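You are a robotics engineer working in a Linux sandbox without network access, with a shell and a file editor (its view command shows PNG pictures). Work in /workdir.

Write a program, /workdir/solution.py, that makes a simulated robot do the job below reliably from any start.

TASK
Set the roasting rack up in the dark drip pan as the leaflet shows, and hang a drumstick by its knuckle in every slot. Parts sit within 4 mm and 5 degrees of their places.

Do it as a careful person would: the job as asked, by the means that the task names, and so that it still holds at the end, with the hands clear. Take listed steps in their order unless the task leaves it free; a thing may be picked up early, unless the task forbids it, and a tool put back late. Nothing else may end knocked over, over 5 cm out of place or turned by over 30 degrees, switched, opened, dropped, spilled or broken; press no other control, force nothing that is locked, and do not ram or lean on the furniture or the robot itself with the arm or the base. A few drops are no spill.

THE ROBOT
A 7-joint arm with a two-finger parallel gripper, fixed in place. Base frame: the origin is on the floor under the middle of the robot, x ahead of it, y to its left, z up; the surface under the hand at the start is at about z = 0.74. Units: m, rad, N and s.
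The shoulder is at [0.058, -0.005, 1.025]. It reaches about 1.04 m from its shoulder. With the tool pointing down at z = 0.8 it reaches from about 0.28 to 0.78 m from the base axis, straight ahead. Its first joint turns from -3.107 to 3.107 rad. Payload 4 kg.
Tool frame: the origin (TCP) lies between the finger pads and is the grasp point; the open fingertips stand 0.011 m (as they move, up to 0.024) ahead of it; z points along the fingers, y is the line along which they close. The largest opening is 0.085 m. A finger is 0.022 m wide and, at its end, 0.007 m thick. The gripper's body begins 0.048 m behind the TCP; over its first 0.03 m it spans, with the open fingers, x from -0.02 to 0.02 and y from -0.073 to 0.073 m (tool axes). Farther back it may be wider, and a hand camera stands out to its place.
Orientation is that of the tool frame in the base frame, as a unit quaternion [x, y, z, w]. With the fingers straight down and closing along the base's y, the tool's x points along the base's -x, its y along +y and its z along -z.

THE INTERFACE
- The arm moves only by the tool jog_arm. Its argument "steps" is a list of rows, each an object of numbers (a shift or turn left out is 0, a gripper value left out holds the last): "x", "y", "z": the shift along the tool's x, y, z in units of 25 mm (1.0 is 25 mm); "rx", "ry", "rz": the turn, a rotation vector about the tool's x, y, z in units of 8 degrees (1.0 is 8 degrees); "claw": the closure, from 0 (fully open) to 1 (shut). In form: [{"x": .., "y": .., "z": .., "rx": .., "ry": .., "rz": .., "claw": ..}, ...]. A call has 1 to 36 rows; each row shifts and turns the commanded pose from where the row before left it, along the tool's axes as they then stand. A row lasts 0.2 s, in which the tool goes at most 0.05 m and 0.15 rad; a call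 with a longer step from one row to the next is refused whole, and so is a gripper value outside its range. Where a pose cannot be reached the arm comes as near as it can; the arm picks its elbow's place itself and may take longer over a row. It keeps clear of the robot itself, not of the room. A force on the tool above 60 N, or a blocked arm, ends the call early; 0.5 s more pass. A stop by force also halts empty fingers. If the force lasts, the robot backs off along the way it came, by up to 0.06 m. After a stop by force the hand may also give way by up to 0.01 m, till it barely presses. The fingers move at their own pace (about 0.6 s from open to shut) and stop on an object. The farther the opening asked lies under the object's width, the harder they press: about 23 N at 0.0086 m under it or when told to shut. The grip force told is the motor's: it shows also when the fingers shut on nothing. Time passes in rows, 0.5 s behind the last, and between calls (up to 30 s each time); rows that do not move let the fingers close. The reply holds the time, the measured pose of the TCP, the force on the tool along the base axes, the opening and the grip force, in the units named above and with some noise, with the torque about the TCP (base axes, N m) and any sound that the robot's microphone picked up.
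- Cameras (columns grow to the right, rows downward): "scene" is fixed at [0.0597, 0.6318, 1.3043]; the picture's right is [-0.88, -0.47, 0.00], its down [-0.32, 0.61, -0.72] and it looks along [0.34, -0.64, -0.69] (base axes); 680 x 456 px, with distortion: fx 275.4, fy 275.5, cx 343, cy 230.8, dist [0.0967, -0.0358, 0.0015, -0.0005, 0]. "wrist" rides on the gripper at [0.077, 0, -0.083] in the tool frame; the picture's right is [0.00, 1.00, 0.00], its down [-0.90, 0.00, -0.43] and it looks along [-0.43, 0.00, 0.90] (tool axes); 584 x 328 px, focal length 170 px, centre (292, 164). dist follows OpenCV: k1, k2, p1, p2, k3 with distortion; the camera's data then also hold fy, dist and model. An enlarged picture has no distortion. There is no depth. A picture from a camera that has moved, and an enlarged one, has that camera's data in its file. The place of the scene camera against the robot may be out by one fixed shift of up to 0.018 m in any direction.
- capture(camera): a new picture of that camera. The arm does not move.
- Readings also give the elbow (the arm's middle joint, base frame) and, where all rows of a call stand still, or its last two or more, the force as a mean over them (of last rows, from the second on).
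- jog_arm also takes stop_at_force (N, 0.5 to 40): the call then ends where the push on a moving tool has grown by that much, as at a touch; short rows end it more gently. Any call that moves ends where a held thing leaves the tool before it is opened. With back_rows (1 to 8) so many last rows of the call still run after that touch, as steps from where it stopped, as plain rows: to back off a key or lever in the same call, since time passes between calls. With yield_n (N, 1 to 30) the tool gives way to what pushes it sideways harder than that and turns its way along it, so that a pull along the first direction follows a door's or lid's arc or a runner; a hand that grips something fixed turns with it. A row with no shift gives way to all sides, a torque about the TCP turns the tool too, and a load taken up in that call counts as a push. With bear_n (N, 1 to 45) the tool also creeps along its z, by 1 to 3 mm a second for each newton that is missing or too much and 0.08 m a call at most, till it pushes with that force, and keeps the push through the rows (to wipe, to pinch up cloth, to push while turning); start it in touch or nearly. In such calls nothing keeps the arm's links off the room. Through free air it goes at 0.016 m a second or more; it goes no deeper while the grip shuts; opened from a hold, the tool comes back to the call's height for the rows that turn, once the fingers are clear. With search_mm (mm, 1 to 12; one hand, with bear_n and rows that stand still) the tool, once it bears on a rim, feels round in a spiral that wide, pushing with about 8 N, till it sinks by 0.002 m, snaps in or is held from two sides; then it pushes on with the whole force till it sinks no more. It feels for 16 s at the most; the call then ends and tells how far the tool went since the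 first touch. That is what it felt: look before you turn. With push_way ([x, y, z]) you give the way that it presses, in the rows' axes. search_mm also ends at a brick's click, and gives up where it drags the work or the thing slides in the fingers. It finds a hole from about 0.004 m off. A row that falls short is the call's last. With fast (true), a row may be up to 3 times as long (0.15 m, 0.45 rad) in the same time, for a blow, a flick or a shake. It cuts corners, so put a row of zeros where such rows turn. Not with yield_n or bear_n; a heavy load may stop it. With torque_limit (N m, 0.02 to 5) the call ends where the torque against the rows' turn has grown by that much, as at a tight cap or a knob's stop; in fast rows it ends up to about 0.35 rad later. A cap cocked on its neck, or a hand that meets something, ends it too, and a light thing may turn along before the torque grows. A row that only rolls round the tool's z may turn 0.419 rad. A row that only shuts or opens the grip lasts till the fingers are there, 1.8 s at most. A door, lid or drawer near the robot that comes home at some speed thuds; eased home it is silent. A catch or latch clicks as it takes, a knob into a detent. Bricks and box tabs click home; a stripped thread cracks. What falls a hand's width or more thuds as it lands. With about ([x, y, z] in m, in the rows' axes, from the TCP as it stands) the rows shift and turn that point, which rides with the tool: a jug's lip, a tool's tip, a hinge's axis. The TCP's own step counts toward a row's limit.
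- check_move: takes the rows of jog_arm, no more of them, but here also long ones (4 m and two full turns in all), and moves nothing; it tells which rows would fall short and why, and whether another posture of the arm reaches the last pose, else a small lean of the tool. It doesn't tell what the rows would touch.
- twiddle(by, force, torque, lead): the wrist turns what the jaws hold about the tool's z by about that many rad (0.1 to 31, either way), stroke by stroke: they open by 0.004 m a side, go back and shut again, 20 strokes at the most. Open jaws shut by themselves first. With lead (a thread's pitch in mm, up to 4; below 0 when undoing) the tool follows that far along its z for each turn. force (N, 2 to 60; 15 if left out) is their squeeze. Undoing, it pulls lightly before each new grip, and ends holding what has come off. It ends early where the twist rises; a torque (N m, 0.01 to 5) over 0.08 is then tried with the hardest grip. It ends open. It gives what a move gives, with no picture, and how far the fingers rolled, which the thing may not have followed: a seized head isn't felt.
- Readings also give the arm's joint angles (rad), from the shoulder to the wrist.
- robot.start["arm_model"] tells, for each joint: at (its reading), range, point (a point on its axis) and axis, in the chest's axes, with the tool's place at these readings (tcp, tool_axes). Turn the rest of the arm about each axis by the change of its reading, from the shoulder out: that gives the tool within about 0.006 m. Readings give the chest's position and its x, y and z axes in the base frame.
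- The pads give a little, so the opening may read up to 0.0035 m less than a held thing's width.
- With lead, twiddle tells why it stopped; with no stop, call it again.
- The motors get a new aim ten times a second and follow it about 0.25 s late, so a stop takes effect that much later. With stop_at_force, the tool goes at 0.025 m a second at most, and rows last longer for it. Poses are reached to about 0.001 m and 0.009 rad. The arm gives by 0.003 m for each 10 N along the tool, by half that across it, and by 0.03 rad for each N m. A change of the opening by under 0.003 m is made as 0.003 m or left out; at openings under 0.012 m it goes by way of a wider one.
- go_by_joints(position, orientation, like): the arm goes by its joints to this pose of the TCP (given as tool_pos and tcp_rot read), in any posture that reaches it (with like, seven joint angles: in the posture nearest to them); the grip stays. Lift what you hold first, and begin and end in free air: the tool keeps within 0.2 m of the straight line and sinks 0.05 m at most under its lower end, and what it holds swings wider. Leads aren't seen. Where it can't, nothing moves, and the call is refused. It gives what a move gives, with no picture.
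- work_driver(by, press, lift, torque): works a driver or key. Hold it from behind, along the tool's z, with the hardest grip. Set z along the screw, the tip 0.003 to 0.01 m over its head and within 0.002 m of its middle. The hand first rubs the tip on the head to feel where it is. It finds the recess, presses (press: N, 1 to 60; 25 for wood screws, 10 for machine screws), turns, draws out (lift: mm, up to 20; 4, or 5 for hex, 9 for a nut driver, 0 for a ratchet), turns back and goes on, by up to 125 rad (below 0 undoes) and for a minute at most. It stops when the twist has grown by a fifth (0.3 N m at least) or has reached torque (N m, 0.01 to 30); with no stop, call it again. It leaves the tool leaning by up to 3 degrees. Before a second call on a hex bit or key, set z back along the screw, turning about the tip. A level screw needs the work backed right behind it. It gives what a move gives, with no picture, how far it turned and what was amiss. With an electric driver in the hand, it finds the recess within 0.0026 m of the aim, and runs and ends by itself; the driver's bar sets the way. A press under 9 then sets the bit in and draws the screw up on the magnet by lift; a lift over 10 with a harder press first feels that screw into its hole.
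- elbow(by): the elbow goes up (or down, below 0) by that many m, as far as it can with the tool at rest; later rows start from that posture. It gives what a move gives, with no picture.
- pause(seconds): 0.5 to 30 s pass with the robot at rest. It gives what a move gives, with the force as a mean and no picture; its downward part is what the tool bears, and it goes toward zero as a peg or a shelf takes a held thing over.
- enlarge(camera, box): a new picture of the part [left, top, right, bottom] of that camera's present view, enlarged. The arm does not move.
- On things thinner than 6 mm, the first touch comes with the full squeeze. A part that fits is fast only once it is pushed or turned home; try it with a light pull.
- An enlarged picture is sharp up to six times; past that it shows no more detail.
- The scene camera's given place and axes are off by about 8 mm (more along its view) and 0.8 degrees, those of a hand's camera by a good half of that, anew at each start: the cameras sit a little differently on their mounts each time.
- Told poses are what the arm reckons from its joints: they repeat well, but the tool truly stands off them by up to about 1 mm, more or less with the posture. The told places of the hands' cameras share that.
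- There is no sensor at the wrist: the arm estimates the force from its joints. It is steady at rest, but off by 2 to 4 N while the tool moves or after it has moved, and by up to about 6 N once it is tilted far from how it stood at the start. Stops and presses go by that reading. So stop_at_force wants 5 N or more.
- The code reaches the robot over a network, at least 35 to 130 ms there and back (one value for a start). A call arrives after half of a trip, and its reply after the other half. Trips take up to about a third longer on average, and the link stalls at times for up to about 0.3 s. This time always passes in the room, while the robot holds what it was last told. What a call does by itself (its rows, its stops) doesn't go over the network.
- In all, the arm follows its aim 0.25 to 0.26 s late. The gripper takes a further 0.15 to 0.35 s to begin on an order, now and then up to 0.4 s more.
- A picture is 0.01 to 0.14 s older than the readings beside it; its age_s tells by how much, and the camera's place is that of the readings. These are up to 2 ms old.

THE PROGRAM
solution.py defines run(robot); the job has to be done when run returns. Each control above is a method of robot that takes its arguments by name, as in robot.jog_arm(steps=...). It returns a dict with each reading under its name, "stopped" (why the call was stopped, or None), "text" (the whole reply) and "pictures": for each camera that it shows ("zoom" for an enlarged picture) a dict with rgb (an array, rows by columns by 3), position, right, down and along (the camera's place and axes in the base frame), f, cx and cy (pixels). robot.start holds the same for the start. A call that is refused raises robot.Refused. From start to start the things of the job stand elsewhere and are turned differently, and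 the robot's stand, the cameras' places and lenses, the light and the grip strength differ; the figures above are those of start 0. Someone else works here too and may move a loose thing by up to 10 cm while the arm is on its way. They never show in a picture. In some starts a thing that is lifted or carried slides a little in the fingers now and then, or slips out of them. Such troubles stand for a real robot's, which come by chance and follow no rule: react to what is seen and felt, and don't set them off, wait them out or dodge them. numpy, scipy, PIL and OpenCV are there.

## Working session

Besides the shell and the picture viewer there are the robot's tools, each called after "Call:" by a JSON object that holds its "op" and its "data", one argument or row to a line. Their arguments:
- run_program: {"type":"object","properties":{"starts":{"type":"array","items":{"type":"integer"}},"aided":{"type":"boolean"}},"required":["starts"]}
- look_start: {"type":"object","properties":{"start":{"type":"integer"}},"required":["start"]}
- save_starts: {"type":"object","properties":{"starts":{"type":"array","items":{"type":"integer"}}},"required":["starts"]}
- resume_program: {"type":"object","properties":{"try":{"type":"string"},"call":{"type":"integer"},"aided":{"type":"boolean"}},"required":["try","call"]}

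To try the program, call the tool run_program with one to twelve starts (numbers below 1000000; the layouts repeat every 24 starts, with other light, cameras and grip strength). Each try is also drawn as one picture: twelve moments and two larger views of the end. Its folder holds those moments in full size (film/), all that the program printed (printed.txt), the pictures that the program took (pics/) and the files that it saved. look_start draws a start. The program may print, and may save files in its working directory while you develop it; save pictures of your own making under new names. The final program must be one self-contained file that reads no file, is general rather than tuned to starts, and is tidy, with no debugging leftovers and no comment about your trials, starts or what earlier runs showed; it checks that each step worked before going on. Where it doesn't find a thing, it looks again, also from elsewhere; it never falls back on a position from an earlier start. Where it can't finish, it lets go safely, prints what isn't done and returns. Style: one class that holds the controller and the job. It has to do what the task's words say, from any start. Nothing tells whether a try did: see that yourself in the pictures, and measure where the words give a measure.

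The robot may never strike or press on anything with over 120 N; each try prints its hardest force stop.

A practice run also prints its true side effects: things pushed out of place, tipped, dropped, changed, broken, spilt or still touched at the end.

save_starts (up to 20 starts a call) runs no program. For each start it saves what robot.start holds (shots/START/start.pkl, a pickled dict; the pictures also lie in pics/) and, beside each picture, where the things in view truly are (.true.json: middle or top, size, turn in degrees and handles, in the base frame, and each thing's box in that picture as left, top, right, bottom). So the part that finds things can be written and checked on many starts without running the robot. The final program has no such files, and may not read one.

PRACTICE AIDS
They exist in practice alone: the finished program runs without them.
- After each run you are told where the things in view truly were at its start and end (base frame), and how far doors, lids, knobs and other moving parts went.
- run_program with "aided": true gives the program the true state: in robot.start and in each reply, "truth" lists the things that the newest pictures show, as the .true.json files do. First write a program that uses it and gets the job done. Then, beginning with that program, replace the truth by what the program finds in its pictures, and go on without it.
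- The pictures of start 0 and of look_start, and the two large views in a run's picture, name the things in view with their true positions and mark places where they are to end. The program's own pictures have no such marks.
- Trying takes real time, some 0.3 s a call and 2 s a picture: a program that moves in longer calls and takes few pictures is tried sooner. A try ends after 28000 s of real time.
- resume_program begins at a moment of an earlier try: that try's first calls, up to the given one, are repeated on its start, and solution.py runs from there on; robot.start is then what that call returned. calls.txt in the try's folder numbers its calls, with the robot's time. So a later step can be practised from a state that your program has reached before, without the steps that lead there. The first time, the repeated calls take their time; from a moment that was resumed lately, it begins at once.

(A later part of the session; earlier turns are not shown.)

```bash
cd /workdir/dev; cat geo.py shapes.py vis.py arm.py
```

```text
"""Builds the roasting rack in its drip pan and hangs the eight drumsticks in it.

Rack axes: x across the pan (the slots run along it), y along the pan and away from the robot, z up from the board.
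"""
import itertools
from types import SimpleNamespace

import cv2
import numpy as np
from scipy.optimize import least_squares
from scipy.spatial.transform import Rotation

X, Y, UP = np.eye(3)
inv = np.linalg.inv


# ---------------------------------------------------------------- poses

def unit(v):
    v = np.asarray(v, float)
    return v / np.maximum(np.linalg.norm(v, axis=-1, keepdims=True), 1e-12)


def shift(x=0.0, y=0.0, z=0.0):
    T = np.eye(4)
    T[:3, 3] = x, y, z
    return T


def twist(by):
    """The pose given by three shifts and a rotation vector."""
    T = shift(*by[:3])
    T[:3, :3] = Rotation.from_rotvec(by[3:]).as_matrix()
    return T


def untwist(T):
    return np.r_[T[:3, 3], Rotation.from_matrix(T[:3, :3]).as_rotvec()]


def turn(axis, degrees):
    return twist(np.r_[0, 0, 0, axis * np.radians(degrees)])


def pose(origin, z, x):
    """The pose at origin with this z axis, and its x axis as near to x as may be."""
    z = unit(z)
    x = unit(x - z * (x @ z))
    T = shift(*origin)
    T[:3, :3] = np.column_stack([x, np.cross(z, x), z])
    return T


def moved(T, by):
    return shift(*by) @ T


def carry(T, points):
    return np.asarray(points, float) @ T[:3, :3].T + T[:3, 3]


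def gap(A, B):
    """Distance and angle (degrees) between two poses."""
    by = untwist(inv(A) @ B)
    return np.linalg.norm(by[:3]), np.degrees(np.linalg.norm(by[3:]))


def between(A, B, part):
    return A @ twist(part * untwist(inv(A) @ B))


def corners(low, high):
    return np.array(list(itertools.product(*zip(low, high))), float)


# ---------------------------------------------------------------- the things
# A shape gives its outline, as points and tangents, for an eye's place in its own axes. Its tint, if it has one, is the
# colour by which it stands out from what lies round it.

def trace(line, step=0.004):
    """Evenly spaced points and tangents of a line through given points."""
    line = np.array(line, float)
    line = np.c_[line, np.zeros((len(line), 3 - line.shape[1]))]
    run = np.r_[0, np.cumsum(np.linalg.norm(np.diff(line, axis=0), axis=1))]
    marks = np.linspace(0, run[-1], 2 * max(int(run[-1] / step), 1) + 1)[1::2]
    behind, points, ahead = (np.column_stack([np.interp(marks + d, run, c) for c in line.T]) for d in (-3e-4, 0, 3e-4))
    return points, unit(ahead - behind)


def arc(x, y, start, end, count=9):
    angles = np.radians(np.linspace(start, end, count))
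    return np.c_[x * np.cos(angles), y * np.sin(angles)]


def oval(x, y, radius, centre, step):
    """A level rectangle with these half sizes and round corners, anticlockwise."""
    ring = np.vstack([arc(radius, radius, 90 * k, 90 * k + 90) + (a * (x - radius), b * (y - radius))
                      for k, (a, b) in enumerate(((1, 1), (-1, 1), (-1, -1), (1, -1)))])
    points, along = trace([*ring, ring[0]], step)
    return points + centre, along


def joined(*lines):
    return tuple(np.vstack(part) for part in zip(*lines))


def box_edges(low, high, eye, step):
    """The edges of a box that the eye sees."""
    ends, lines = np.array([low, high]), []
    facing = np.array([eye < ends[0], eye > ends[1]])
    for k, m, n in itertools.product(range(3), (0, 1), (0, 1)):
        i, j = (k + 1) % 3, (k + 2) % 3
        if facing[m, i] or facing[n, j]:
            line = ends.copy()
            line[:, i], line[:, j] = ends[m, i], ends[n, j]
            lines.append(trace(line, step))
    return lines


def shape(outline, tint=None):
    return SimpleNamespace(outline=outline if callable(outline) else lambda eye: outline, tint=tint)


# The pan's origin is under its middle, on the board.
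BOARD = 0.752
SOCKETS = np.array([(x, y, 0.0295) for x in (-0.042, 0.042) for y in (-0.122, 0.122)])
PAN_BOX = ((-0.085, -0.1425, 0), (0.085, 0.1425, 0.02))
RACK_BOX = ((-0.06, -0.135, 0), (0.06, 0.135, 0.145))
RIM = shape(oval(0.0827, 0.1394, 0.0174, (0, 0, 0.0186), 0.006), tint=(-0.58, -0.58, -0.58))

LEAFLET = shift(0, 0.176) @ turn(X, -17), (-0.25, 0, 0), (0.25, 0.2, 0.27)

# The stand's origin is in the middle of its top, a frame's between its feet.
STAND_BOX = ((-0.0575, -0.0575, -0.03), (0.0575, 0.0575, 0))
STAND_HOLES = joined(*(oval(0.004, 0.004, 0.004, (x, y, 0), 0.003) for x in (-0.042, 0.042) for y in (-0.04, 0.04)))
STAND = shape(lambda eye: joined(*box_edges(*STAND_BOX, eye, 0.005), STAND_HOLES))
FRAME_BOXES = [((-0.049, -0.0035, 0.097), (0.049, 0.0035, 0.133)),
               ((-0.045, -0.003, 0), (-0.039, 0.003, 0.097)), ((0.039, -0.003, 0), (0.045, 0.003, 0.097))]


def frame_outline(eye):
    lines = box_edges((-0.049, -0.0035, 0.097), (0.049, 0.0035, 0.122), eye, 0.003)
    for x, side in itertools.product((-0.042, 0.042), (-1, 1)):
        foot = (x, 0, 0) + side * 0.003 * unit(np.cross(UP, eye - (x, 0, 0)))
        lines.append(trace([foot + 0.03 * UP, foot + 0.092 * UP], 0.003))
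    return joined(*lines)


FRAME = shape(frame_outline)
FRAME_END = shape(joined(trace(arc(0.003, 0.003, 105, 255) - (0.042, 0), 0.0006),
                         *(trace([(-0.042, y, 0.002), (-0.042, y, 0.022)], 0.005) for y in (-0.003, 0.003)),
                         *(trace([(-0.049, -0.002, z), (-0.049, 0.002, z)], 0.0006) for z in (0.0975, 0.1215))))

# The plate's origin is in the middle of its upper face.
SLOTS = (0.084, 0.028, -0.028, -0.084)
PLATE_BOXES = [((-0.055, -0.135, -0.003), (0.055, 0.135, 0)), ((-0.006, -0.035, 0), (0.006, 0.035, 0.022))]


def plate_edge(side):
    line = [(0, -0.135), *(arc(0.008, 0.008, -90, 0) + (0.047, -0.127))]
    for y in sorted(SLOTS):
        line += [(0.055, y - 0.012), (0.049, y - 0.008), *(arc(0.008, 0.008, 270, 90) + (0.028, y)),
                 (0.049, y + 0.008), (0.055, y + 0.012)]
    return trace(side * np.array([*line, *(arc(0.008, 0.008, 0, 90) + (0.047, 0.127)), (0, 0.135)]))


PLATE = shape(joined(plate_edge(1), plate_edge(-1),
                     *(oval(0.0036, 0.0052, 0.003, (x, y, 0), 0.003) for x in (-0.03, 0.03) for y in (-0.122, 0.122))))

# A drumstick's origin is in its belly, with z toward the knuckle, whose top lies BONE away.
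# Its profile: distance from that top, half width (x), half thickness (y), bend of the middle line (x).
BONE = 0.081
DRUM = np.array([(0, 1, 4, 8.5, 13, 17, 23, 34, 42, 51, 59, 68, 77, 85, 93, 101, 108, 114, 120, 123),
                 (4, 9.6, 12.7, 13.5, 11.3, 6.9, 5.9, 7.5, 10, 13.2, 15.9, 18.5, 20.9, 22.3, 22.6, 22.1, 20.9, 18.8, 14.5, 5),
                 (3, 7.3, 9.4, 10, 9.2, 6.4, 5.8, 7, 9.2, 12.1, 15.2, 17.9, 19.5, 20.1, 20.1, 19.8, 19, 17.2, 12.5, 4.5),
                 (0, 0, 0, 0, 0, 0, 0, 0, -0.3, -0.9, -1.7, -2.4, -2.4, -1.9, -1.2, -0.4, 0.6, 1.1, 1.1, 1.1)]).T / 1000
DRUM_RINGS, DRUM_SLOPES = trace(DRUM[:, :2], 0.0003)
SKIN = np.vstack([np.c_[arc(a, b, 0, 330, 12) + (c, 0), np.full(12, BONE - d)] for d, a, b, c in DRUM])
KNUCKLE_AT = shift(0, 0, BONE - 0.0085)
LYING = shift(0, 0, 0.02) @ turn(X, 96)


def stick_outline(eye):
    d, a = DRUM_RINGS[:, :2].T
    b, c = (np.interp(d, DRUM[:, 0], DRUM[:, k]) for k in (2, 3))
    flare = DRUM_SLOPES[:, 1] / DRUM_SLOPES[:, 0] / a
    facing = (c - eye[0]) / a - 1j * eye[1] / b
    cosine = (flare * (d + eye[2] - BONE) - 1) / np.abs(facing)
    angle = np.angle(facing) + np.outer((1, -1), np.arccos(np.clip(cosine, -1, 1)))
    points = np.stack(np.broadcast_arrays(c + a * np.cos(angle), b * np.sin(angle), BONE - d), -1)
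    normals = np.stack(np.broadcast_arrays(np.cos(angle) / a, np.sin(angle) / b, flare), -1)
    points, normals = (v[:, np.abs(cosine) < 1].reshape(-1, 3) for v in (points, normals))
    spacing = np.interp(points[1:, 2], (-0.035, -0.025, 0.055, 0.065), (0.0012, 0.003, 0.003, 0.001))
    run = np.cumsum(np.linalg.norm(np.diff(points, axis=0), axis=1) / spacing)
    kept = np.unique(run.astype(int), return_index=True)[1] + 1
    return points[kept], unit(np.cross(eye - points, normals))[kept]


def knuckle_outline(eye):
    radii = np.array([0.014, 0.0102, 0.0085])
    ring = carry(pose((0, 0, 0), eye / radii, X), np.c_[arc(1, 1, 0, 360, 37), np.zeros(37)])
    return trace(ring * radii, 0.002)


STICK = shape(stick_outline)
KNUCKLE = shape(knuckle_outline, tint=(2, 0, -1.8))


# ---------------------------------------------------------------- seeing
MM_DEGREES = np.repeat([0.001, np.pi / 180], 3)
REACHES = (0.008, 0.005, 0.003, 0.002, 0.0015)
WIDE_REACHES = (0.014, 0.01, 0.006, 0.003, 0.002)


def project(view, points):
    """Pixels and depths of points."""
    q = carry(inv(view.pose), points)
    depth = np.maximum(q[..., 2], 0.005)
    x, y = q[..., 0] / depth, q[..., 1] / depth
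    if view.dist is not None:
        k1, k2, p1, p2 = view.dist[:4]
        r = np.minimum(x * x + y * y, 2.5)
        gain = 1 + k1 * r + k2 * r * r
        x, y = x * gain + 2 * p1 * x * y + p2 * (r + 2 * x * x), y * gain + 2 * p2 * x * y + p1 * (r + 2 * y * y)
    return np.stack([x, y], -1) * view.f + view.centre, depth


def sample(image, pixels):
    return cv2.remap(image, pixels.astype(np.float32), None, cv2.INTER_LINEAR)


def make_view(picture, mount=np.eye(4), cover=()):
    """A picture with its camera's pose and the mask of what the convex point sets of cover leave free."""
    told = shift(*picture["position"])
    told[:3, :3] = Rotation.from_matrix(np.column_stack([picture[k] for k in ("right", "down", "along")])).as_matrix()
    image = cv2.GaussianBlur(np.float32(picture["rgb"]), (0, 0), 0.8)
    view = SimpleNamespace(told=told, pose=told @ mount, image=image, f=picture["f"], dist=picture.get("dist"),
                           centre=np.array([picture["cx"], picture["cy"]]) - 0.5, free=np.zeros(image.shape[:2], np.float32))
    view.free[2:-2, 2:-2] = 1
    hide(view, cover)
    return view


def hide(view, cover):
    for points in cover:
        hull = cv2.convexHull(np.int32(project(view, points)[0]))
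        cv2.fillConvexPoly(view.free, hull, 0)
        cv2.polylines(view.free, [hull], True, 0, 3 + int(view.f / 60))


def edges(view, thing, T, reach):
    """For each visible point of a shape's outline at T: the best edge within reach (m) across the outline."""
    points, along = thing.outline(carry(inv(T), view.pose[:3, 3]))
    if not len(points):
        return None
    pixels, depth = project(view, carry(T, points))
    seen = (sample(view.free, pixels[None])[0] > 0.99) & (depth > 0.02)
    points, pixels, depth = points[seen], pixels[seen], depth[seen]
    if not len(points):
        return None
    along = unit(project(view, carry(T, points + 1e-4 * along[seen]))[0] - pixels)
    out = along[:, ::-1] * (-1, 1)
    reach = np.maximum(reach * view.f / depth, 1.5)[:, None]
    steps = np.arange(-int(reach.max()) - 3, int(reach.max()) + 4)
    lines = pixels[:, None] + steps[:, None] * out[:, None]
    colours = sum(sample(view.image, lines + k * along[:, None]) for k in (-2, -1, 0, 1, 2)) / 5
    change = colours[:, :-2] - colours[:, 2:]
    strength = np.linalg.norm(change, axis=2) if thing.tint is None else np.maximum(change @ thing.tint, 0)
    before, middle, after = strength[:, :-2], strength[:, 1:-1], strength[:, 2:]
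    steps = steps[2:-2]
    peaks = (middle >= before) & (middle > after) & (np.abs(steps) <= reach) & (sample(view.free, lines[:, 2:-2]) > 0.99)
    worth = peaks * middle * np.exp(-(steps / reach) ** 2)
    best = np.arange(len(points)), worth.argmax(1)
    offset = steps[best[1]] + (after - before)[best] / np.maximum(2 * (2 * middle - before - after)[best], 1e-6) * peaks[best]
    weight = np.clip(peaks[best] * middle[best] / (0.06 * (colours[:, 2:-2][best].mean(1) + 40)) - 0.4, 0, 1)
    return SimpleNamespace(view=view, points=points, out=out, goal=(pixels * out).sum(1) + offset, offset=offset,
                           weight=weight, per_metre=view.f / depth)


def fit(views, thing, T, spread, reaches=REACHES):
    """Moves T till the shape's outline lies on the pictures' edges. Gives the pose and the share of the outline that does.

    spread tells how far T may be out: three shifts (mm) and three turns (degrees) in its own axes.
    """
    spread = spread * MM_DEGREES
    by = np.zeros(6)
    for reach in reaches:
        found = [e for e in (edges(view, thing, T @ twist(by * spread), reach) for view in views) if e]
        if sum(len(e.points) for e in found) < 8:
            return T, 0.0
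        weight = np.concatenate([e.weight for e in found])
        scale = np.concatenate([np.maximum(reach * e.per_metre / 4, 0.6) for e in found])

        def misses(by):
            at = T @ twist(by * spread)
            return np.concatenate([(project(e.view, carry(at, e.points))[0] * e.out).sum(1) - e.goal for e in found]) / scale

        miss = misses(by)
        slope = np.column_stack([(misses(by + 0.01 * d) - miss) / 0.01 for d in np.eye(6)])
        step = np.zeros(6)
        for _ in range(4):
            weighed = slope.T * weight / (1 + (miss + slope @ step) ** 2) * min(1, 25 / len(miss))
            step = -np.linalg.solve(weighed @ slope + np.eye(6), weighed @ miss + by)
        by += step
    return T @ twist(by * spread), (weight * (np.abs(misses(by)) < 1.6)).mean()


def search(view, thing, T, region, half, yaws, count=4, cell=0.003):
    """Likely poses of a shape that lies like T, only elsewhere within half (x, y) of region and turned by one of yaws."""
    points, along = thing.outline(carry(inv(T), T[:3, 3] + UP))
    points, along = carry(T, points) - T[:3, 3], along @ T[:3, :3].T
    radius = int(np.abs(points[:, :2]).max() * 1.15 / cell) + 3
    x, y = (cell * np.arange(-int(h / cell) - radius, int(h / cell) + radius + 1) for h in half)
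    grid = carry(region, np.dstack([*np.meshgrid(x, y), np.zeros((len(y), len(x)))]))
    grid[..., 2] = T[2, 3] + points[:, 2].mean()
    pixels, depth = project(view, grid)
    blur = max(0.4 * cell * view.f / np.median(depth), 0.3)
    top = np.log(sample(cv2.GaussianBlur(view.image, (0, 0), blur), pixels) + 40)
    change = (cv2.Sobel(top, -1, 1, 0) + 1j * cv2.Sobel(top, -1, 0, 1)) / 4
    field = (change ** 2).sum(2)
    field = field / (np.abs(field) + 0.015) * (cv2.erode(sample(view.free, pixels), np.ones((3, 3))) > 0.99)
    field = cv2.GaussianBlur(np.float32(np.dstack([field.real, field.imag])), (0, 0), 0.7)
    scores = []
    for yaw in yaws:
        R = (inv(region) @ turn(UP, yaw))[:2, :3]
        spots, way = np.rint(points @ R.T / cell).astype(int) + radius, unit(along @ R.T) @ (1, 1j)
        stencil = np.zeros((2 * radius + 1,) * 2 + (2,), np.float32)
        np.add.at(stencil, (spots[:, 1], spots[:, 0]), -np.c_[(way ** 2).real, (way ** 2).imag] / len(spots))
        scores.append(cv2.matchTemplate(field, stencil, cv2.TM_CCORR))
    best, which = np.max(scores, 0), np.argmax(scores, 0)
    poses = []
    for _ in range(count):
        row, column = np.unravel_index(best.argmax(), best.shape)
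        place = np.r_[grid[row + radius, column + radius, :2], T[2, 3]]
        poses.append(shift(*place) @ turn(UP, yaws[which[row, column]]) @ moved(T, -T[:3, 3]))
        cv2.circle(best, (int(column), int(row)), int(0.025 / cell), -1, -1)
    return poses


def best_fit(views, thing, guesses, spread, reaches=REACHES):
    """The fit, of those from several guesses, that puts the most of the outline on edges."""
    def worth(found):
        visible = [edges(view, thing, found[0], reaches[-1]) for view in views]
        return found[1] * sum(len(e.points) for e in visible if e) ** 0.5

    return max((fit(views, thing, T, spread, reaches) for T in guesses), key=worth)


def colour_at(view, points):
    """The middling colour at the points that the view shows, or black."""
    pixels = project(view, points)[0][None]
    seen = sample(view.free, pixels) > 0.99
    return np.median(sample(view.image, pixels)[seen], axis=0) if seen.any() else np.zeros(3)


def is_flesh(view, points):
    red, green, blue = colour_at(view, points)
    return red > 90 and red >= green and red > 1.04 * blue


def shows(view, points):
    pixels, depth = project(view, points)
    return ((sample(view.free, pixels[None])[0] > 0.99) & (depth > 0.02)).mean()


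def find_socket(view, T):
    """The pixel of the middle of a socket's bright ring near T, or None."""
    x, y = np.meshgrid(*2 * [np.arange(-32, 33) * 0.0005])
    pixels = project(view, carry(T, np.dstack([x, y, 0 * x])))[0]
    radius = np.hypot(x, y)[12:-12, 12:-12]
    ring = np.float32((radius > 0.0045) & (radius < 0.008))
    match = cv2.matchTemplate(np.log(sample(view.image, pixels).mean(2) + 40), ring, cv2.TM_CCOEFF_NORMED)
    _, score, _, (column, row) = cv2.minMaxLoc(match)
    free = sample(view.free, pixels)[12:-12, 12:-12].min() > 0.99
    return pixels[row + 20, column + 20] if free and score > 0.4 else None


def fit_pan(views, guess, loose=0.0):
    """The pan's pose by its sockets, the change of the camera's mount (if that is loose), and how many sockets agree."""
    marks = []
    for view in views:
        rim, score = fit([view], RIM, guess, (8, 8, 0, 0, 0, 2), WIDE_REACHES)
        pixels = [find_socket(view, rim @ shift(*socket)) if score > 0.4 else None for socket in SOCKETS]
        marks += [(view, socket, pixel) for socket, pixel in zip(SOCKETS, pixels) if pixel is not None]
    if len(marks) < 2:
        return guess, np.eye(4), 0
    spread = np.r_[np.array((5, 5, 5, 0.6, 0.6, 0.6)) * loose, 50, 50, loose, 0, 0, 10] * np.tile(MM_DEGREES, 2)

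    def poses(by):
        return guess @ twist((by * spread)[6:]), twist((by * spread)[:6])

    def misses(by):
        """In units of half a millimetre."""
        pan, mount = poses(by)
        out = []
        for view, socket, pixel in marks:
            at, depth = project(view, carry(view.pose @ inv(view.pose @ mount) @ pan, socket))
            out += list((at - pixel) * depth / view.f / 0.0005)
        return np.r_[out, by]

    found = least_squares(misses, np.zeros(12), loss="soft_l1")
    return *poses(found.x), (np.linalg.norm(found.fun[:-12].reshape(-1, 2), axis=1) < 5).sum()


# ---------------------------------------------------------------- the arm and the room it has
SWIVELS = np.radians(np.arange(-90, 91, 7.5))


def make_arm(start):
    model = start["arm_model"]
    points = np.array(model["point"]) + start["chest position"]
    lengths = np.linalg.norm([points[3] - points[1], points[5] - points[3], np.subtract(model["tcp"], model["point"][5])], axis=1)
    return SimpleNamespace(shoulder=np.r_[points[0, :2], points[1, 2]], lengths=lengths, limits=np.array(model["range"]))


def tool_at(arm, q):
    T = shift(*arm.shoulder)
    for spin, bend, length in zip(np.degrees([q[0], -q[2], -q[4]]), np.degrees(q[1::2]), arm.lengths):
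        T = T @ turn(UP, spin) @ turn(Y, bend) @ shift(0, 0, length)
    return T @ turn(UP, 180 - np.degrees(q[6]))


def postures(arm, T):
    """Joint angles that reach T, one set for each swivel of the elbow, and their margins (rad) to the limits."""
    upper, fore, hand = arm.lengths
    wrist = T[:3, 3] - hand * T[:3, 2] - arm.shoulder
    spare = upper + fore - np.linalg.norm(wrist)
    n, d = unit(wrist), upper + fore - max(spare, 1e-4)
    a = (upper ** 2 - fore ** 2 + d * d) / (2 * d)
    top = unit(UP - n * n[2])
    aside = np.outer(np.cos(SWIVELS), top) + np.outer(np.sin(SWIVELS), np.cross(n, top))
    elbow = a * n + np.sqrt(max(upper ** 2 - a * a, 0)) * aside
    first = unit(elbow)
    ahead = np.sign(first[:, :2] @ n[:2] + 1e-9)
    q1, q2 = np.arctan2(ahead * first[:, 1], ahead * first[:, 0]), ahead * np.arccos(first[:, 2])
    R = Rotation.from_euler("ZY", np.c_[q1, q2])
    second = R.inv().apply(unit(n * d - elbow))
    q3, q4 = -np.arctan2(second[:, 1], second[:, 0]), np.arccos(np.clip(second[:, 2], -1, 1))
    M = (R * Rotation.from_euler("ZY", np.c_[-q3, q4])).inv().as_matrix() @ T[:3, :3] * (-1, -1, 1)
    q5, q6, q7 = -np.arctan2(M[:, 1, 2], M[:, 0, 2]), np.arccos(np.clip(M[:, 2, 2], -1, 1)), -np.arctan2(M[:, 2, 1], -M[:, 2, 0])
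    q = np.c_[q1, q2, q3, q4, q5, q6, q7]
    margin = np.minimum(q - arm.limits[:, 0], arm.limits[:, 1] - q).min(1)
    return q, np.minimum(np.minimum(margin, q6), 12 * (spare - 0.004))


def posture(arm, poses):
    """The joint angles at the first pose whose swivel suits all the poses best, and its least margin."""
    sets, margins = zip(*(postures(arm, T) for T in poses))
    margin = np.min(margins, 0)
    for a, b in zip(sets, sets[1:]):
        margin = np.where(np.abs(a - b).max(1) > np.pi, -1, margin)
    best = np.argmax(np.minimum(margin, 0.35) - 0.12 * SWIVELS ** 2)
    return sets[0][best], margin[best]


def nearest_posture(arm, T, like):
    """The joint angles at T that are most like some others, or None."""
    options, margins = postures(arm, T)
    best = np.argmin(((options - like) ** 2).sum(1) - 10 * np.minimum(margins, 0.15))
    return options[best] if margins[best] > 0.03 else None


def hand_parts(width):
    """Convex pieces of the hand in tool axes, fingers first: each an outline in y and z, and its span in x."""
    h, tip = width / 2, finger_tip(width)
    knee = (0.067 + 0.16 * h, -0.078 - 0.55 * max(h - 0.017, 0))
    finger = [([(h, tip), (h + 0.007, tip), (h + 0.007, tip - 0.04), (h, tip - 0.04)], 0.011),
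              ([(h, tip - 0.006), (h + 0.0135, tip - 0.006), (h + 0.0135, tip - 0.04), (h, tip - 0.04)], 0.009),
              ([(h, tip - 0.04), (h + 0.0135, tip - 0.04), (h + 0.031, tip - 0.048), (h + 0.002, tip - 0.052)], 0.015),
              ([(h + 0.02, tip - 0.048), (h + 0.031, tip - 0.048), knee, (0.04, -0.09)], 0.015),
              ([(h + 0.002, tip - 0.044), (h + 0.014, tip - 0.044), (0.019, -0.085), (0.007, -0.085)], 0.0195)]
    body = [(-20, 20, 43, -100, -70), (-20, 20, 20, -70, -50), (-39, 39, 18, -250, -100), (-18, 18, 39, -250, -100),
            (-30, 30, 30, -250, -100), (-47, 47, 47, -360, -250), (-57, -30, 15, -125, -87), (65, 102, 15, -121, -87),
            (39, 85, 47, -178, -140)]
    return ([(np.array(outline) * (side, 1), (-x, x)) for outline, x in finger for side in (1, -1)]
            + [(np.array([(y, z1), (-y, z1), (-y, z0), (y, z0)]), (x0, x1)) for x0, x1, y, z0, z1 in np.array(body) / 1000])


def finger_tip(width):
    """How far the fingertips stand ahead of the TCP at an opening."""
    return np.sqrt(0.05715 ** 2 - (width / 2 - 0.0049) ** 2) - 0.033


def hand_points(width):
    points = []
    for outline, (x0, x1) in hand_parts(width):
        step = 0.005 if outline[:, 1].max() > -0.06 else 0.014
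        ring = np.vstack([np.linspace(a, b, int(np.linalg.norm(b - a) / step) + 2)[:-1]
                          for a, b in zip(outline, np.roll(outline, -1, 0))])
        points += [np.c_[np.full(len(ring), x), ring] for x in np.linspace(x0, x1, int((x1 - x0) / step) + 2)]
    return np.vstack(points)


def clearance(room, points):
    """The least distance, up to 0.04 m, from points to a room of boxes (pose, low, high) and drumsticks (pose)."""
    least = 0.04
    for T, low, high in room.boxes:
        q = np.abs(carry(inv(T), points) - np.add(low, high) / 2) - np.subtract(high, low) / 2
        q = q[(q[:, 0] < least) & (q[:, 1] < least) & (q[:, 2] < least)]
        least = (np.linalg.norm(np.maximum(q, 0), axis=1) + np.minimum(q.max(1), 0)).min(initial=least)
    for T in room.sticks:
        x, y, z = carry(inv(T), points).T
        out = np.hypot(x, y) - np.interp(BONE - z, DRUM[:, 0], DRUM[:, 1])
        end = np.maximum(z - BONE, BONE - z - DRUM[-1, 0])
        least = np.where(end > 0, np.hypot(np.maximum(out, 0), end), out).min(initial=least)
    return least


def freedom(arm, room, points, route):
    """The least share of a good clearance that the tool's points keep along a route of postures. Near its ends less will do."""
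    way = [tool_at(arm, q) for a, b in zip(route, route[1:]) for q in np.linspace(a, b, int(np.abs(b - a).max() / 0.07) + 3)]
    free = np.array([clearance(room, carry(T, points)) for T in way])
    free += max(0.004 - min(free[0], free[-1]), 0)
    run = np.r_[0, np.cumsum([gap(A, B)[0] for A, B in zip(way, way[1:])])]
    return (free / np.minimum(0.025, np.minimum(free[0] + 0.1 * run, free[-1] + 0.1 * (run[-1] - run)))).min()


def swept(points, poses):
    return np.vstack([carry(T, points) for T in poses])
```

```bash
cd /workdir/dev; sed -n 1,400p job.py
```

```text
# ---------------------------------------------------------------- the job
FRAME_GRASP = shift(0.001, 0, 0.111) @ turn(Y, -32) @ pose((0, 0, 0), -UP, -X)
PLATE_GRASP = shift(0, 0, 0.028) @ turn(X, 14) @ pose((0, 0, 0), -UP, Y)
STICK_GRASP = pose((0, 0.011, 0), -Y, UP)
PLATE_SEAT = shift(0, 0, 0.129)
KNUCKLE_X, KNUCKLE_Z = 0.036, 0.0065
WIDE_OPEN = 0.0855


class RackBuilder:
    """Moves the arm, looks and does the job. A step that doesn't work raises RuntimeError and is tried anew."""

    def __init__(self, robot):
        self.robot, self.arm = robot, make_arm(robot.start)
        self.held = self.way_out = None
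        self.read(robot.start)
        self.lens = make_view(robot.start["pictures"]["wrist"])
        self.camera, self.mount = inv(self.tool) @ self.lens.told, np.eye(4)
        self.board = self.pan = self.stand = self.plate = None
        self.spare_frames, self.frames, self.lying, self.hung = [], {}, [], {}
        self.built = False

    def build(self):
        parts = [("finding the pan", self.survey), ("the far frame", self.set_frame, 1), ("the near frame", self.set_frame, -1),
                 ("the plate", self.set_plate)]
        for name, *step in parts:
            if not self.attempt(name, *step):
                print("Not done: the rack isn't set up and no drumstick hangs.")
                return
        self.built = True
        for side in (-1, 1):
            self.fill(side)
        centred = self.attempt("centring the plate", self.centre_plate)
        checked = self.attempt("the last look", self.inspect)
        if len(self.hung) < 8:
            print(f"Not done: {8 - len(self.hung)} of the slots have no drumstick.")
        elif centred and checked:
            print("Done: the rack stands and eight drumsticks hang in it.")

    def attempt(self, name, step, *args, tries=5):
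        for _ in range(tries):
            try:
                step(*args)
                return True
            except (RuntimeError, self.robot.Refused) as trouble:
                print(f"Trouble with {name}: {trouble}")
                self.recover()
        print(f"Not done: {name}.")
        return False

    def recover(self):
        """Brings the hand into free air, puts down what it holds, and looks what the rack has come to."""
        for _ in range(3):
            try:
                self.back_out()
                if self.held:
                    self.put_down()
                if self.built:
                    self.inspect()
                return
            except (RuntimeError, self.robot.Refused) as trouble:
                print(f"Trouble with letting go: {trouble}")

    # ------------------------------------------------------------ moving

    def read(self, reply):
        self.tool = shift(*reply["tool_pos"])
        self.tool[:3, :3] = Rotation.from_quat(reply["tcp_rot"]).as_matrix()
        self.joints, self.width = np.array(reply["joint angles"]), reply["gripper_width"]
        stopped = reply.get("stopped")
        if self.held and (self.width < self.held.least_width or "left the tool" in (stopped or "")):
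            self.held = None
            raise RuntimeError("it slipped out of the fingers")
        return stopped

    def jog(self, *way, step=0.03, **limits):
        """Goes straight through these poses. Tells why it stopped short, if it did."""
        rows = []
        for A, B in zip((self.tool, *way), way):
            distance, angle = gap(A, B)
            count = int(max(distance / step, angle / 6.5)) + 1
            poses = [between(A, B, k / count) for k in range(count + 1)]
            rows += [untwist(inv(P) @ Q) / np.repeat([0.025, np.radians(8)], 3) for P, Q in zip(poses, poses[1:])]
        for first in range(0, len(rows), 36):
            steps = [dict(zip(("x", "y", "z", "rx", "ry", "rz"), row.tolist())) for row in rows[first:first + 36]]
            stopped = self.read(self.robot.jog_arm(steps=steps, **limits))
            if stopped:
                return stopped
        return None

    def go(self, *way, **options):
        stopped = self.jog(*way, **options)
        distance, angle = gap(self.tool, way[-1])
        if distance > 0.006 or angle > 3:
            raise RuntimeError(stopped or "the arm fell short")

    def back_out(self):
        way_out, self.way_out = self.way_out, None
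        if way_out is not None:
            self.go(way_out, step=0.015)

    def grip(self, width):
        self.read(self.robot.jog_arm(steps=[{"claw": float(np.clip(1 - width / WIDE_OPEN, 0, 1))}]))

    def take(self, thing, body, opening, widths):
        """Shuts the fingers to an opening on the thing at this pose, whose body is a set of points."""
        self.grip(opening)
        if not widths[0] < self.width < widths[1]:
            self.grip(widths[1] + 0.012)
            raise RuntimeError("the fingers didn't close on it")
        self.held = SimpleNamespace(grasp=inv(thing) @ self.tool, body=body, least_width=widths[0], home=thing)

    def release(self, opening):
        self.held = None
        self.grip(opening)

    def put_down(self):
        """Sets the held thing down: a drumstick at a free place, a part where it came from."""
        down = self.free_place() if self.held.body is SKIN else self.held.home @ self.held.grasp
        self.travel(moved(down, 0.06 * UP), down)
        self.way_out = self.tool
        self.go(moved(down, 0.03 * UP))
        self.jog(down, step=0.01, stop_at_force=6)
        self.release(self.width + 0.014)
        self.back_out()

    def room(self, without=None):
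        """What stands in the hand's way, as far as it is known."""
        boxes = [(shift(0, 0, BOARD), (0.15, -1, -0.1), (1.5, 1, 0))]
        if self.board is not None:
            boxes += [(self.board @ LEAFLET[0], *LEAFLET[1:]), (self.pan, *PAN_BOX)]
        if self.stand is not None:
            boxes.append((self.stand, *STAND_BOX))
        for frame in self.spare_frames + [self.pan @ seat for seat in self.frames.values()]:
            boxes += [(frame, *box) for box in FRAME_BOXES]
        if self.plate is not None and self.plate is not without:
            boxes += [(self.plate, *box) for box in PLATE_BOXES]
        hanging = [self.plate @ knuckle @ inv(KNUCKLE_AT) for knuckle in self.hung.values()]
        return SimpleNamespace(boxes=boxes, sticks=[T for T in self.lying if T is not without] + hanging)

    def travel(self, goal, *then):
        """Goes to a pose by the lowest way that is free, and in a posture that also suits the poses that follow it."""
        room, points = self.room(), hand_points(self.width)[::3]
        if self.held:
            points = np.vstack([points, carry(inv(self.held.grasp), self.held.body)])
        last, margin = posture(self.arm, [goal, *then])
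        routes = []
        for level, legs in itertools.product((0.0, 0.9, 0.94, 0.98, 1.03, 1.09, 1.15), (1, 3)):
            start, end = self.raised(self.tool, level), self.raised(goal, level)
            stops = [(start, 0)] * (start is not self.tool) + [(between(start, end, k / legs), k / legs) for k in range(1, legs)]
            stops += [(end, 1)] * (end is not goal)
            route = [nearest_posture(self.arm, T, self.joints + part * (last - self.joints)) for T, part in stops] + [last]
            if margin > 0.03 and all(q is not None for q in route):
                routes.append((freedom(self.arm, room, points, [self.joints, *route]), route))
                if routes[-1][0] > 0.7:
                    break
        worth, route = max(routes, key=lambda route: route[0], default=(0, None))
        if worth < 0.3:
            raise RuntimeError("there is no free way")
        for joints in route:
            self.swing(joints)
        if gap(self.tool, goal)[0] > 0.006:
            self.go(goal)

    def raised(self, T, level):
        """T lifted to a level, and drawn in as far as the arm needs to reach it there."""
        if T[2, 3] >= level:
            return T
        inward = unit((self.arm.shoulder - T[:3, 3]) * (1, 1, 0))
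        poses = [moved(T, (level - T[2, 3]) * UP + d * inward) for d in np.arange(0, 0.15, 0.015)]
        return next((P for P in poses if posture(self.arm, [P])[1] > 0.12), poses[0])

    def swing(self, joints, halvings=3):
        """Goes evenly by the joints, in pieces so short that the robot has no cause to choose another way."""
        half = (self.joints + joints) / 2
        middle, goal = tool_at(self.arm, half), tool_at(self.arm, joints)
        if gap(middle, between(self.tool, goal, 0.5))[0] < 0.1 and middle[2, 3] > min(self.tool[2, 3], goal[2, 3]) - 0.03 or not halvings:
            try:
                stopped = self.read(self.robot.go_by_joints(position=goal[:3, 3].tolist(), like=joints.tolist(),
                                                            orientation=Rotation.from_matrix(goal[:3, :3]).as_quat().tolist()))
            except self.robot.Refused:
                if not halvings:
                    self.go(goal)
                    return
            else:
                if stopped:
                    raise RuntimeError(stopped)
                return
        self.swing(half, halvings - 1)
        self.swing(joints, halvings - 1)

    # ------------------------------------------------------------ looking

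    def look(self, points=None):
        """A view by the hand's camera, enlarged to these points if some are given."""
        self.lens.pose, box = self.tool @ self.camera @ self.mount, np.zeros((2, 2))
        if points is not None:
            pixels = project(self.lens, points)[0]
            box = np.clip([pixels.min(0) - 12, pixels.max(0) + 12], 0, self.lens.free.shape[::-1])
        if (box[1] - box[0]).min() > 20:
            reply, name = self.robot.enlarge(camera="wrist", box=box.ravel().tolist()), "zoom"
        else:
            reply, name = self.robot.capture(camera="wrist"), "wrist"
        hand = [carry(self.tool, [(x, *point) for x in span for point in outline]) for outline, span in hand_parts(self.width)[:12]]
        return make_view(reply["pictures"][name], self.mount, hand)

    def face(self, target, distance, yaw=0, lean=0):
        """Brings the camera over a target, turned and leaning about as asked, so that it shows clear of the fingers."""
        for more_yaw, more_lean in itertools.product((0, 15, -15, 30, -30), (0, 10, -10, 20, -20)):
            eye = target @ turn(UP, yaw + more_yaw) @ turn(X, lean + more_lean) @ shift(0, 0, distance) @ turn(X, 165)
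            tool = eye @ inv(self.camera)
            if posture(self.arm, [tool])[1] > 0.12 and clearance(self.room(), carry(tool, hand_points(self.width))) > 0.03:
                self.travel(tool)
                return
        raise RuntimeError("there is no place to look from")

    def views(self, target, distance, points=None, yaw=0):
        """Views of a target, each from another place."""
        for more_yaw, lean, farther in ((0, 0, 0), (45, 15, 0.03), (-45, 15, 0.03), (0, -15, 0.08)):
            self.face(target, distance + farther, yaw + more_yaw, lean)
            yield self.look(points)

    def search_pan(self, view, region, half):
        """The pan, with its y away from the robot, or None."""
        outward = np.degrees(np.arctan2(region[1, 3], region[0, 3]))
        guesses = search(view, RIM, shift(0, 0, BOARD), region, half, np.arange(outward - 180, outward, 3), count=3)
        pan, score = best_fit([view], RIM, guesses, (8, 8, 0, 0, 0, 2), WIDE_REACHES)
        return pan if score > 0.5 and colour_at(view, carry(pan, SOCKETS * (0.8, 0.6, 0))).max() < 130 else None

    def survey(self):
        """Finds the pan, and by it how the hand's camera sits on its mount."""
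        ahead = shift(0.5, 0.15, BOARD)
        scene = make_view(self.robot.capture(camera="scene")["pictures"]["scene"])
        rough = self.search_pan(scene, ahead, (0.3, 0.4))
        for view in self.views(ahead @ turn(UP, -70) if rough is None else rough, 0.42):
            pan = self.search_pan(view, ahead, (0.3, 0.4))
            if pan is not None and fit_pan([view], pan)[2] >= 3:
                break
        else:
            raise RuntimeError("the pan isn't in sight")
        self.board = self.pan = pan
        views, sides = [], []
        for x, distance, yaw in ((0.2, 0.36, 0), (0, 0.24, 80), (0, 0.42, 0), (0, 0.24, -80), (-0.24, 0.36, 0)):
            self.face(pan @ shift(x), distance, yaw)
            views.append(self.look(carry(pan, corners(*PAN_BOX))))
            if x:
                sides.append(self.look())
        pan, change, count = fit_pan(views, pan, loose=1.0)
        if count < 14:
            raise RuntimeError("the views of the pan disagree")
        self.board, self.pan, self.mount = pan, pan, self.mount @ change
        for view in sides:
            view.pose = view.told @ self.mount
            self.spot_sticks(view)

    def spot_pan(self, view):
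        """Follows the pan, which may have moved. Tells whether the view shows it."""
        pan, score = fit([view], RIM, self.pan, (8, 8, 0, 0, 0, 2), WIDE_REACHES)
        if score < 0.65:
            pan = self.search_pan(view, self.pan, (0.15, 0.15))
        if pan is not None:
            self.pan = fit_pan([view], pan if pan[:3, 1] @ self.pan[:3, 1] > 0 else pan @ turn(UP, 180))[0]
        return pan is not None

    def find_rack(self):
        """Looks where the pan is, and whether the frames that were set in it stand there."""
        standing = {}
        for view in self.views(self.pan, 0.33, carry(self.pan, corners((-0.07, -0.14, 0), (0.07, 0.14, 0.13))), yaw=80):
            if self.spot_pan(view):
                fits = {end: self.fit_frame(view, self.pan @ shift(0, end * 0.122, 0.004)) for end in self.frames}
                standing.update({end: inv(self.pan) @ frame for end, (frame, score) in fits.items() if score > 0.55})
                self.frames.update(standing)
                if len(standing) == len(self.frames):
                    return
        self.frames = standing
        raise RuntimeError("the pan or a frame in it isn't in sight")

    @staticmethod
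    def fit_frame(view, feet):
        return best_fit([view], FRAME, [feet @ turn(X, lean) for lean in (-2, 0, 2)], (0.7, 0.7, 0, 1.5, 0, 0.3), REACHES[2:])

    def spot_stand(self, view):
        """Follows the stand and the frames in it. Tells whether the view shows it."""
        stand, score = (None, 0) if self.stand is None else fit([view], STAND, self.stand, (5, 5, 0, 0, 0, 3))
        if score < 0.6:
            guesses = search(view, STAND, self.board @ shift(0, 0, 0.03), self.board, (0.5, 0.2), np.arange(-45, 45, 3), count=2)
            stand, score = best_fit([view], STAND, guesses, (5, 5, 0, 0, 0, 3))
        if score >= 0.6:
            fits = [self.fit_frame(view, stand @ shift(0, y, -0.025)) for y in (0.04, -0.04)]
            self.stand, self.spare_frames = stand, [frame for frame, score in fits if score > 0.55]
        return score >= 0.6

    def spot_plate(self, view):
        """Finds the plate where it lies. Tells whether the view shows it."""
        spread = (5, 5, 4, 4, 3, 3)
        plate, score = (None, 0) if self.plate is None else fit([view], PLATE, self.plate, spread, WIDE_REACHES)
        if score < 0.65:
            guesses = search(view, PLATE, self.board @ shift(0, 0, 0.003), self.board, (0.6, 0.25), np.arange(0, 180, 3), 3, 0.004)
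            tilted = [T @ turn(X, a) @ turn(Y, b) for T in guesses for a, b in ((0, 0), (6, 0), (-6, 0), (0, 9), (0, -9))]
            plate, score = best_fit([view], PLATE, tilted, spread, WIDE_REACHES)
        if score >= 0.65:
            self.plate = plate
        return score >= 0.65

    def spot_sticks(self, view):
        """Brings the list of lying drumsticks up to date where the view shows the board."""
        found, axis = [], np.outer(np.linspace(-0.03, 0.05, 9), UP)
        hide(view, [carry(self.board @ LEAFLET[0], corners(*LEAFLET[1:]))] + [carry(self.pan, corners(*RACK_BOX))] * self.built)
        for guess in search(view, STICK, shift(0, 0, self.board[2, 3]) @ LYING, self.board, (0.5, 0.22), np.arange(0, 360, 6), 14, 0.004):
            stick, score = best_fit([view], STICK, [guess, guess @ turn(UP, 180)], (4, 0, 4, 0, 5, 0))
            if score > 0.68 and shows(view, carry(stick, SKIN)) > 0.85 and is_flesh(view, carry(stick, axis)):
                found.append((score, stick if stick[2, 1] > 0 else stick @ turn(UP, 180)))
        unseen = [T for T in self.lying if shows(view, carry(T, SKIN)) < 0.98]
        self.lying = []
        for stick in [stick for _, stick in sorted(found, key=lambda item: -item[0])] + unseen:
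            if clearance(SimpleNamespace(boxes=[], sticks=self.lying), carry(stick, axis)) > 0.002:
                self.lying.append(stick)

    def follow_plate(self, view):
        """Follows the plate on its frames. Tells whether the view shows it there."""
        plate, score = fit([view], PLATE, self.plate, (3, 3, 0, 0, 0, 1))
        if score > 0.5:
            self.plate = plate
        return score > 0.5

    # ------------------------------------------------------------ the rack

    def set_frame(self, end):
        self.grip(0.04)
        if end not in self.frames:
            self.pick_frame()
            self.seat_frame(end)
        self.find_rack()

    def pick_frame(self):
        if not any(self.spot_stand(view) and self.spare_frames for view in self.views(self.board @ shift(0.22), 0.36)):
            raise RuntimeError("no frame shows in the stand")
        grasp = self.spare_frames[0] @ FRAME_GRASP
        self.travel(grasp @ shift(0, 0, -0.07), grasp, moved(grasp, 0.05 * UP))
        expected, points = self.spare_frames[0], carry(self.stand, corners((-0.06, -0.06, -0.03), (0.06, 0.06, 0.11)))
        if not (self.spot_stand(self.look(points)) and self.spare_frames) or gap(self.spare_frames[0], expected)[0] > 0.012:
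            raise RuntimeError("the frame isn't where it was")
        frame = self.stand @ shift(0, np.copysign(0.04, (inv(self.stand) @ expected)[1, 3]), -0.025)
        grasp, self.way_out = frame @ FRAME_GRASP, self.tool
        self.go(grasp @ shift(0, 0, -0.05))
        self.go(grasp, stop_at_force=12)
        self.take(frame, np.vstack([corners(*box) for box in FRAME_BOXES]), 0, (0.004, 0.01))
        self.spare_frames.pop(0)
        self.way_out = moved(self.tool, 0.045 * UP)
        self.back_out()

    def seat_frame(self, end):
        for x in (0, 0, 0.003, -0.003, 0):
            self.measure_frame(end)
            seat = self.pan @ shift(x, end * 0.122, 0.004)
            down = seat @ self.held.grasp
            self.go(moved(down, 0.05 * UP), moved(down, 0.036 * UP))
            self.way_out = moved(down, 0.05 * UP)
            self.jog(moved(down, 0.03 * UP), moved(down, -0.005 * UP), step=0.005, stop_at_force=10)
            if self.tool[2, 3] < down[2, 3] + 0.008:
                self.release(0.03)
                self.frames[end], self.way_out = inv(self.pan) @ seat, self.tool @ shift(0, 0, -0.07)
                self.back_out()
                return
            self.back_out()
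        raise RuntimeError("the legs don't go into the sockets")

    def measure_frame(self, end):
        """Looks how the frame sits in the fingers, where its foot mirrors the board against the dark pan."""
        for _ in range(3):
            pan = self.pan
            over = pan @ shift(-0.043, end * 0.085, 0.06) @ FRAME_GRASP
            self.travel(over, pan @ shift(0, end * 0.122) @ FRAME_GRASP)
            frame = self.tool @ inv(FRAME_GRASP)
            view = self.look(carry(frame, corners((-0.06, -0.01, -0.01), (-0.045, 0.01, 0.125))))
            view.free[2:-2, 2:-2] = 1
            slid = [frame @ shift(0, 0, 0.11 - drop) @ turn(Y, pitch) @ shift(0, 0, -0.11)
                    for drop in np.arange(0, 0.013, 0.002) for pitch in (0, -1.5, 1.5, -3, 3, -5, 5, -7, 7, -9, 9)]
            frame, score = best_fit([view], FRAME_END, slid, (2, 0.5, 1, 0.2, 1, 0), (0.003, 0.002, 0.001, 0.0007))
            if score > 0.5:
                self.held.grasp = inv(frame) @ self.tool
            hide(view, [carry(frame, self.held.body)])
            seen, score = fit([view], RIM, pan, (3, 3, 0, 0, 0, 0.5))
            if score > 0.5 and gap(seen, pan)[0] < 0.003:
                return
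            self.find_rack()
        raise RuntimeError("the pan doesn't stay in place")

    def set_plate(self):
        if len(self.frames) < 2:
            raise RuntimeError("a frame is missing")
        self.grip(0.04)
        self.pick_plate()
        self.seat_plate()
        self.centre_plate()

    def pick_plate(self):
        if not any(self.spot_plate(view) for view in self.views(self.board @ shift(-0.33), 0.38)):
            raise RuntimeError("the plate isn't in sight")
```

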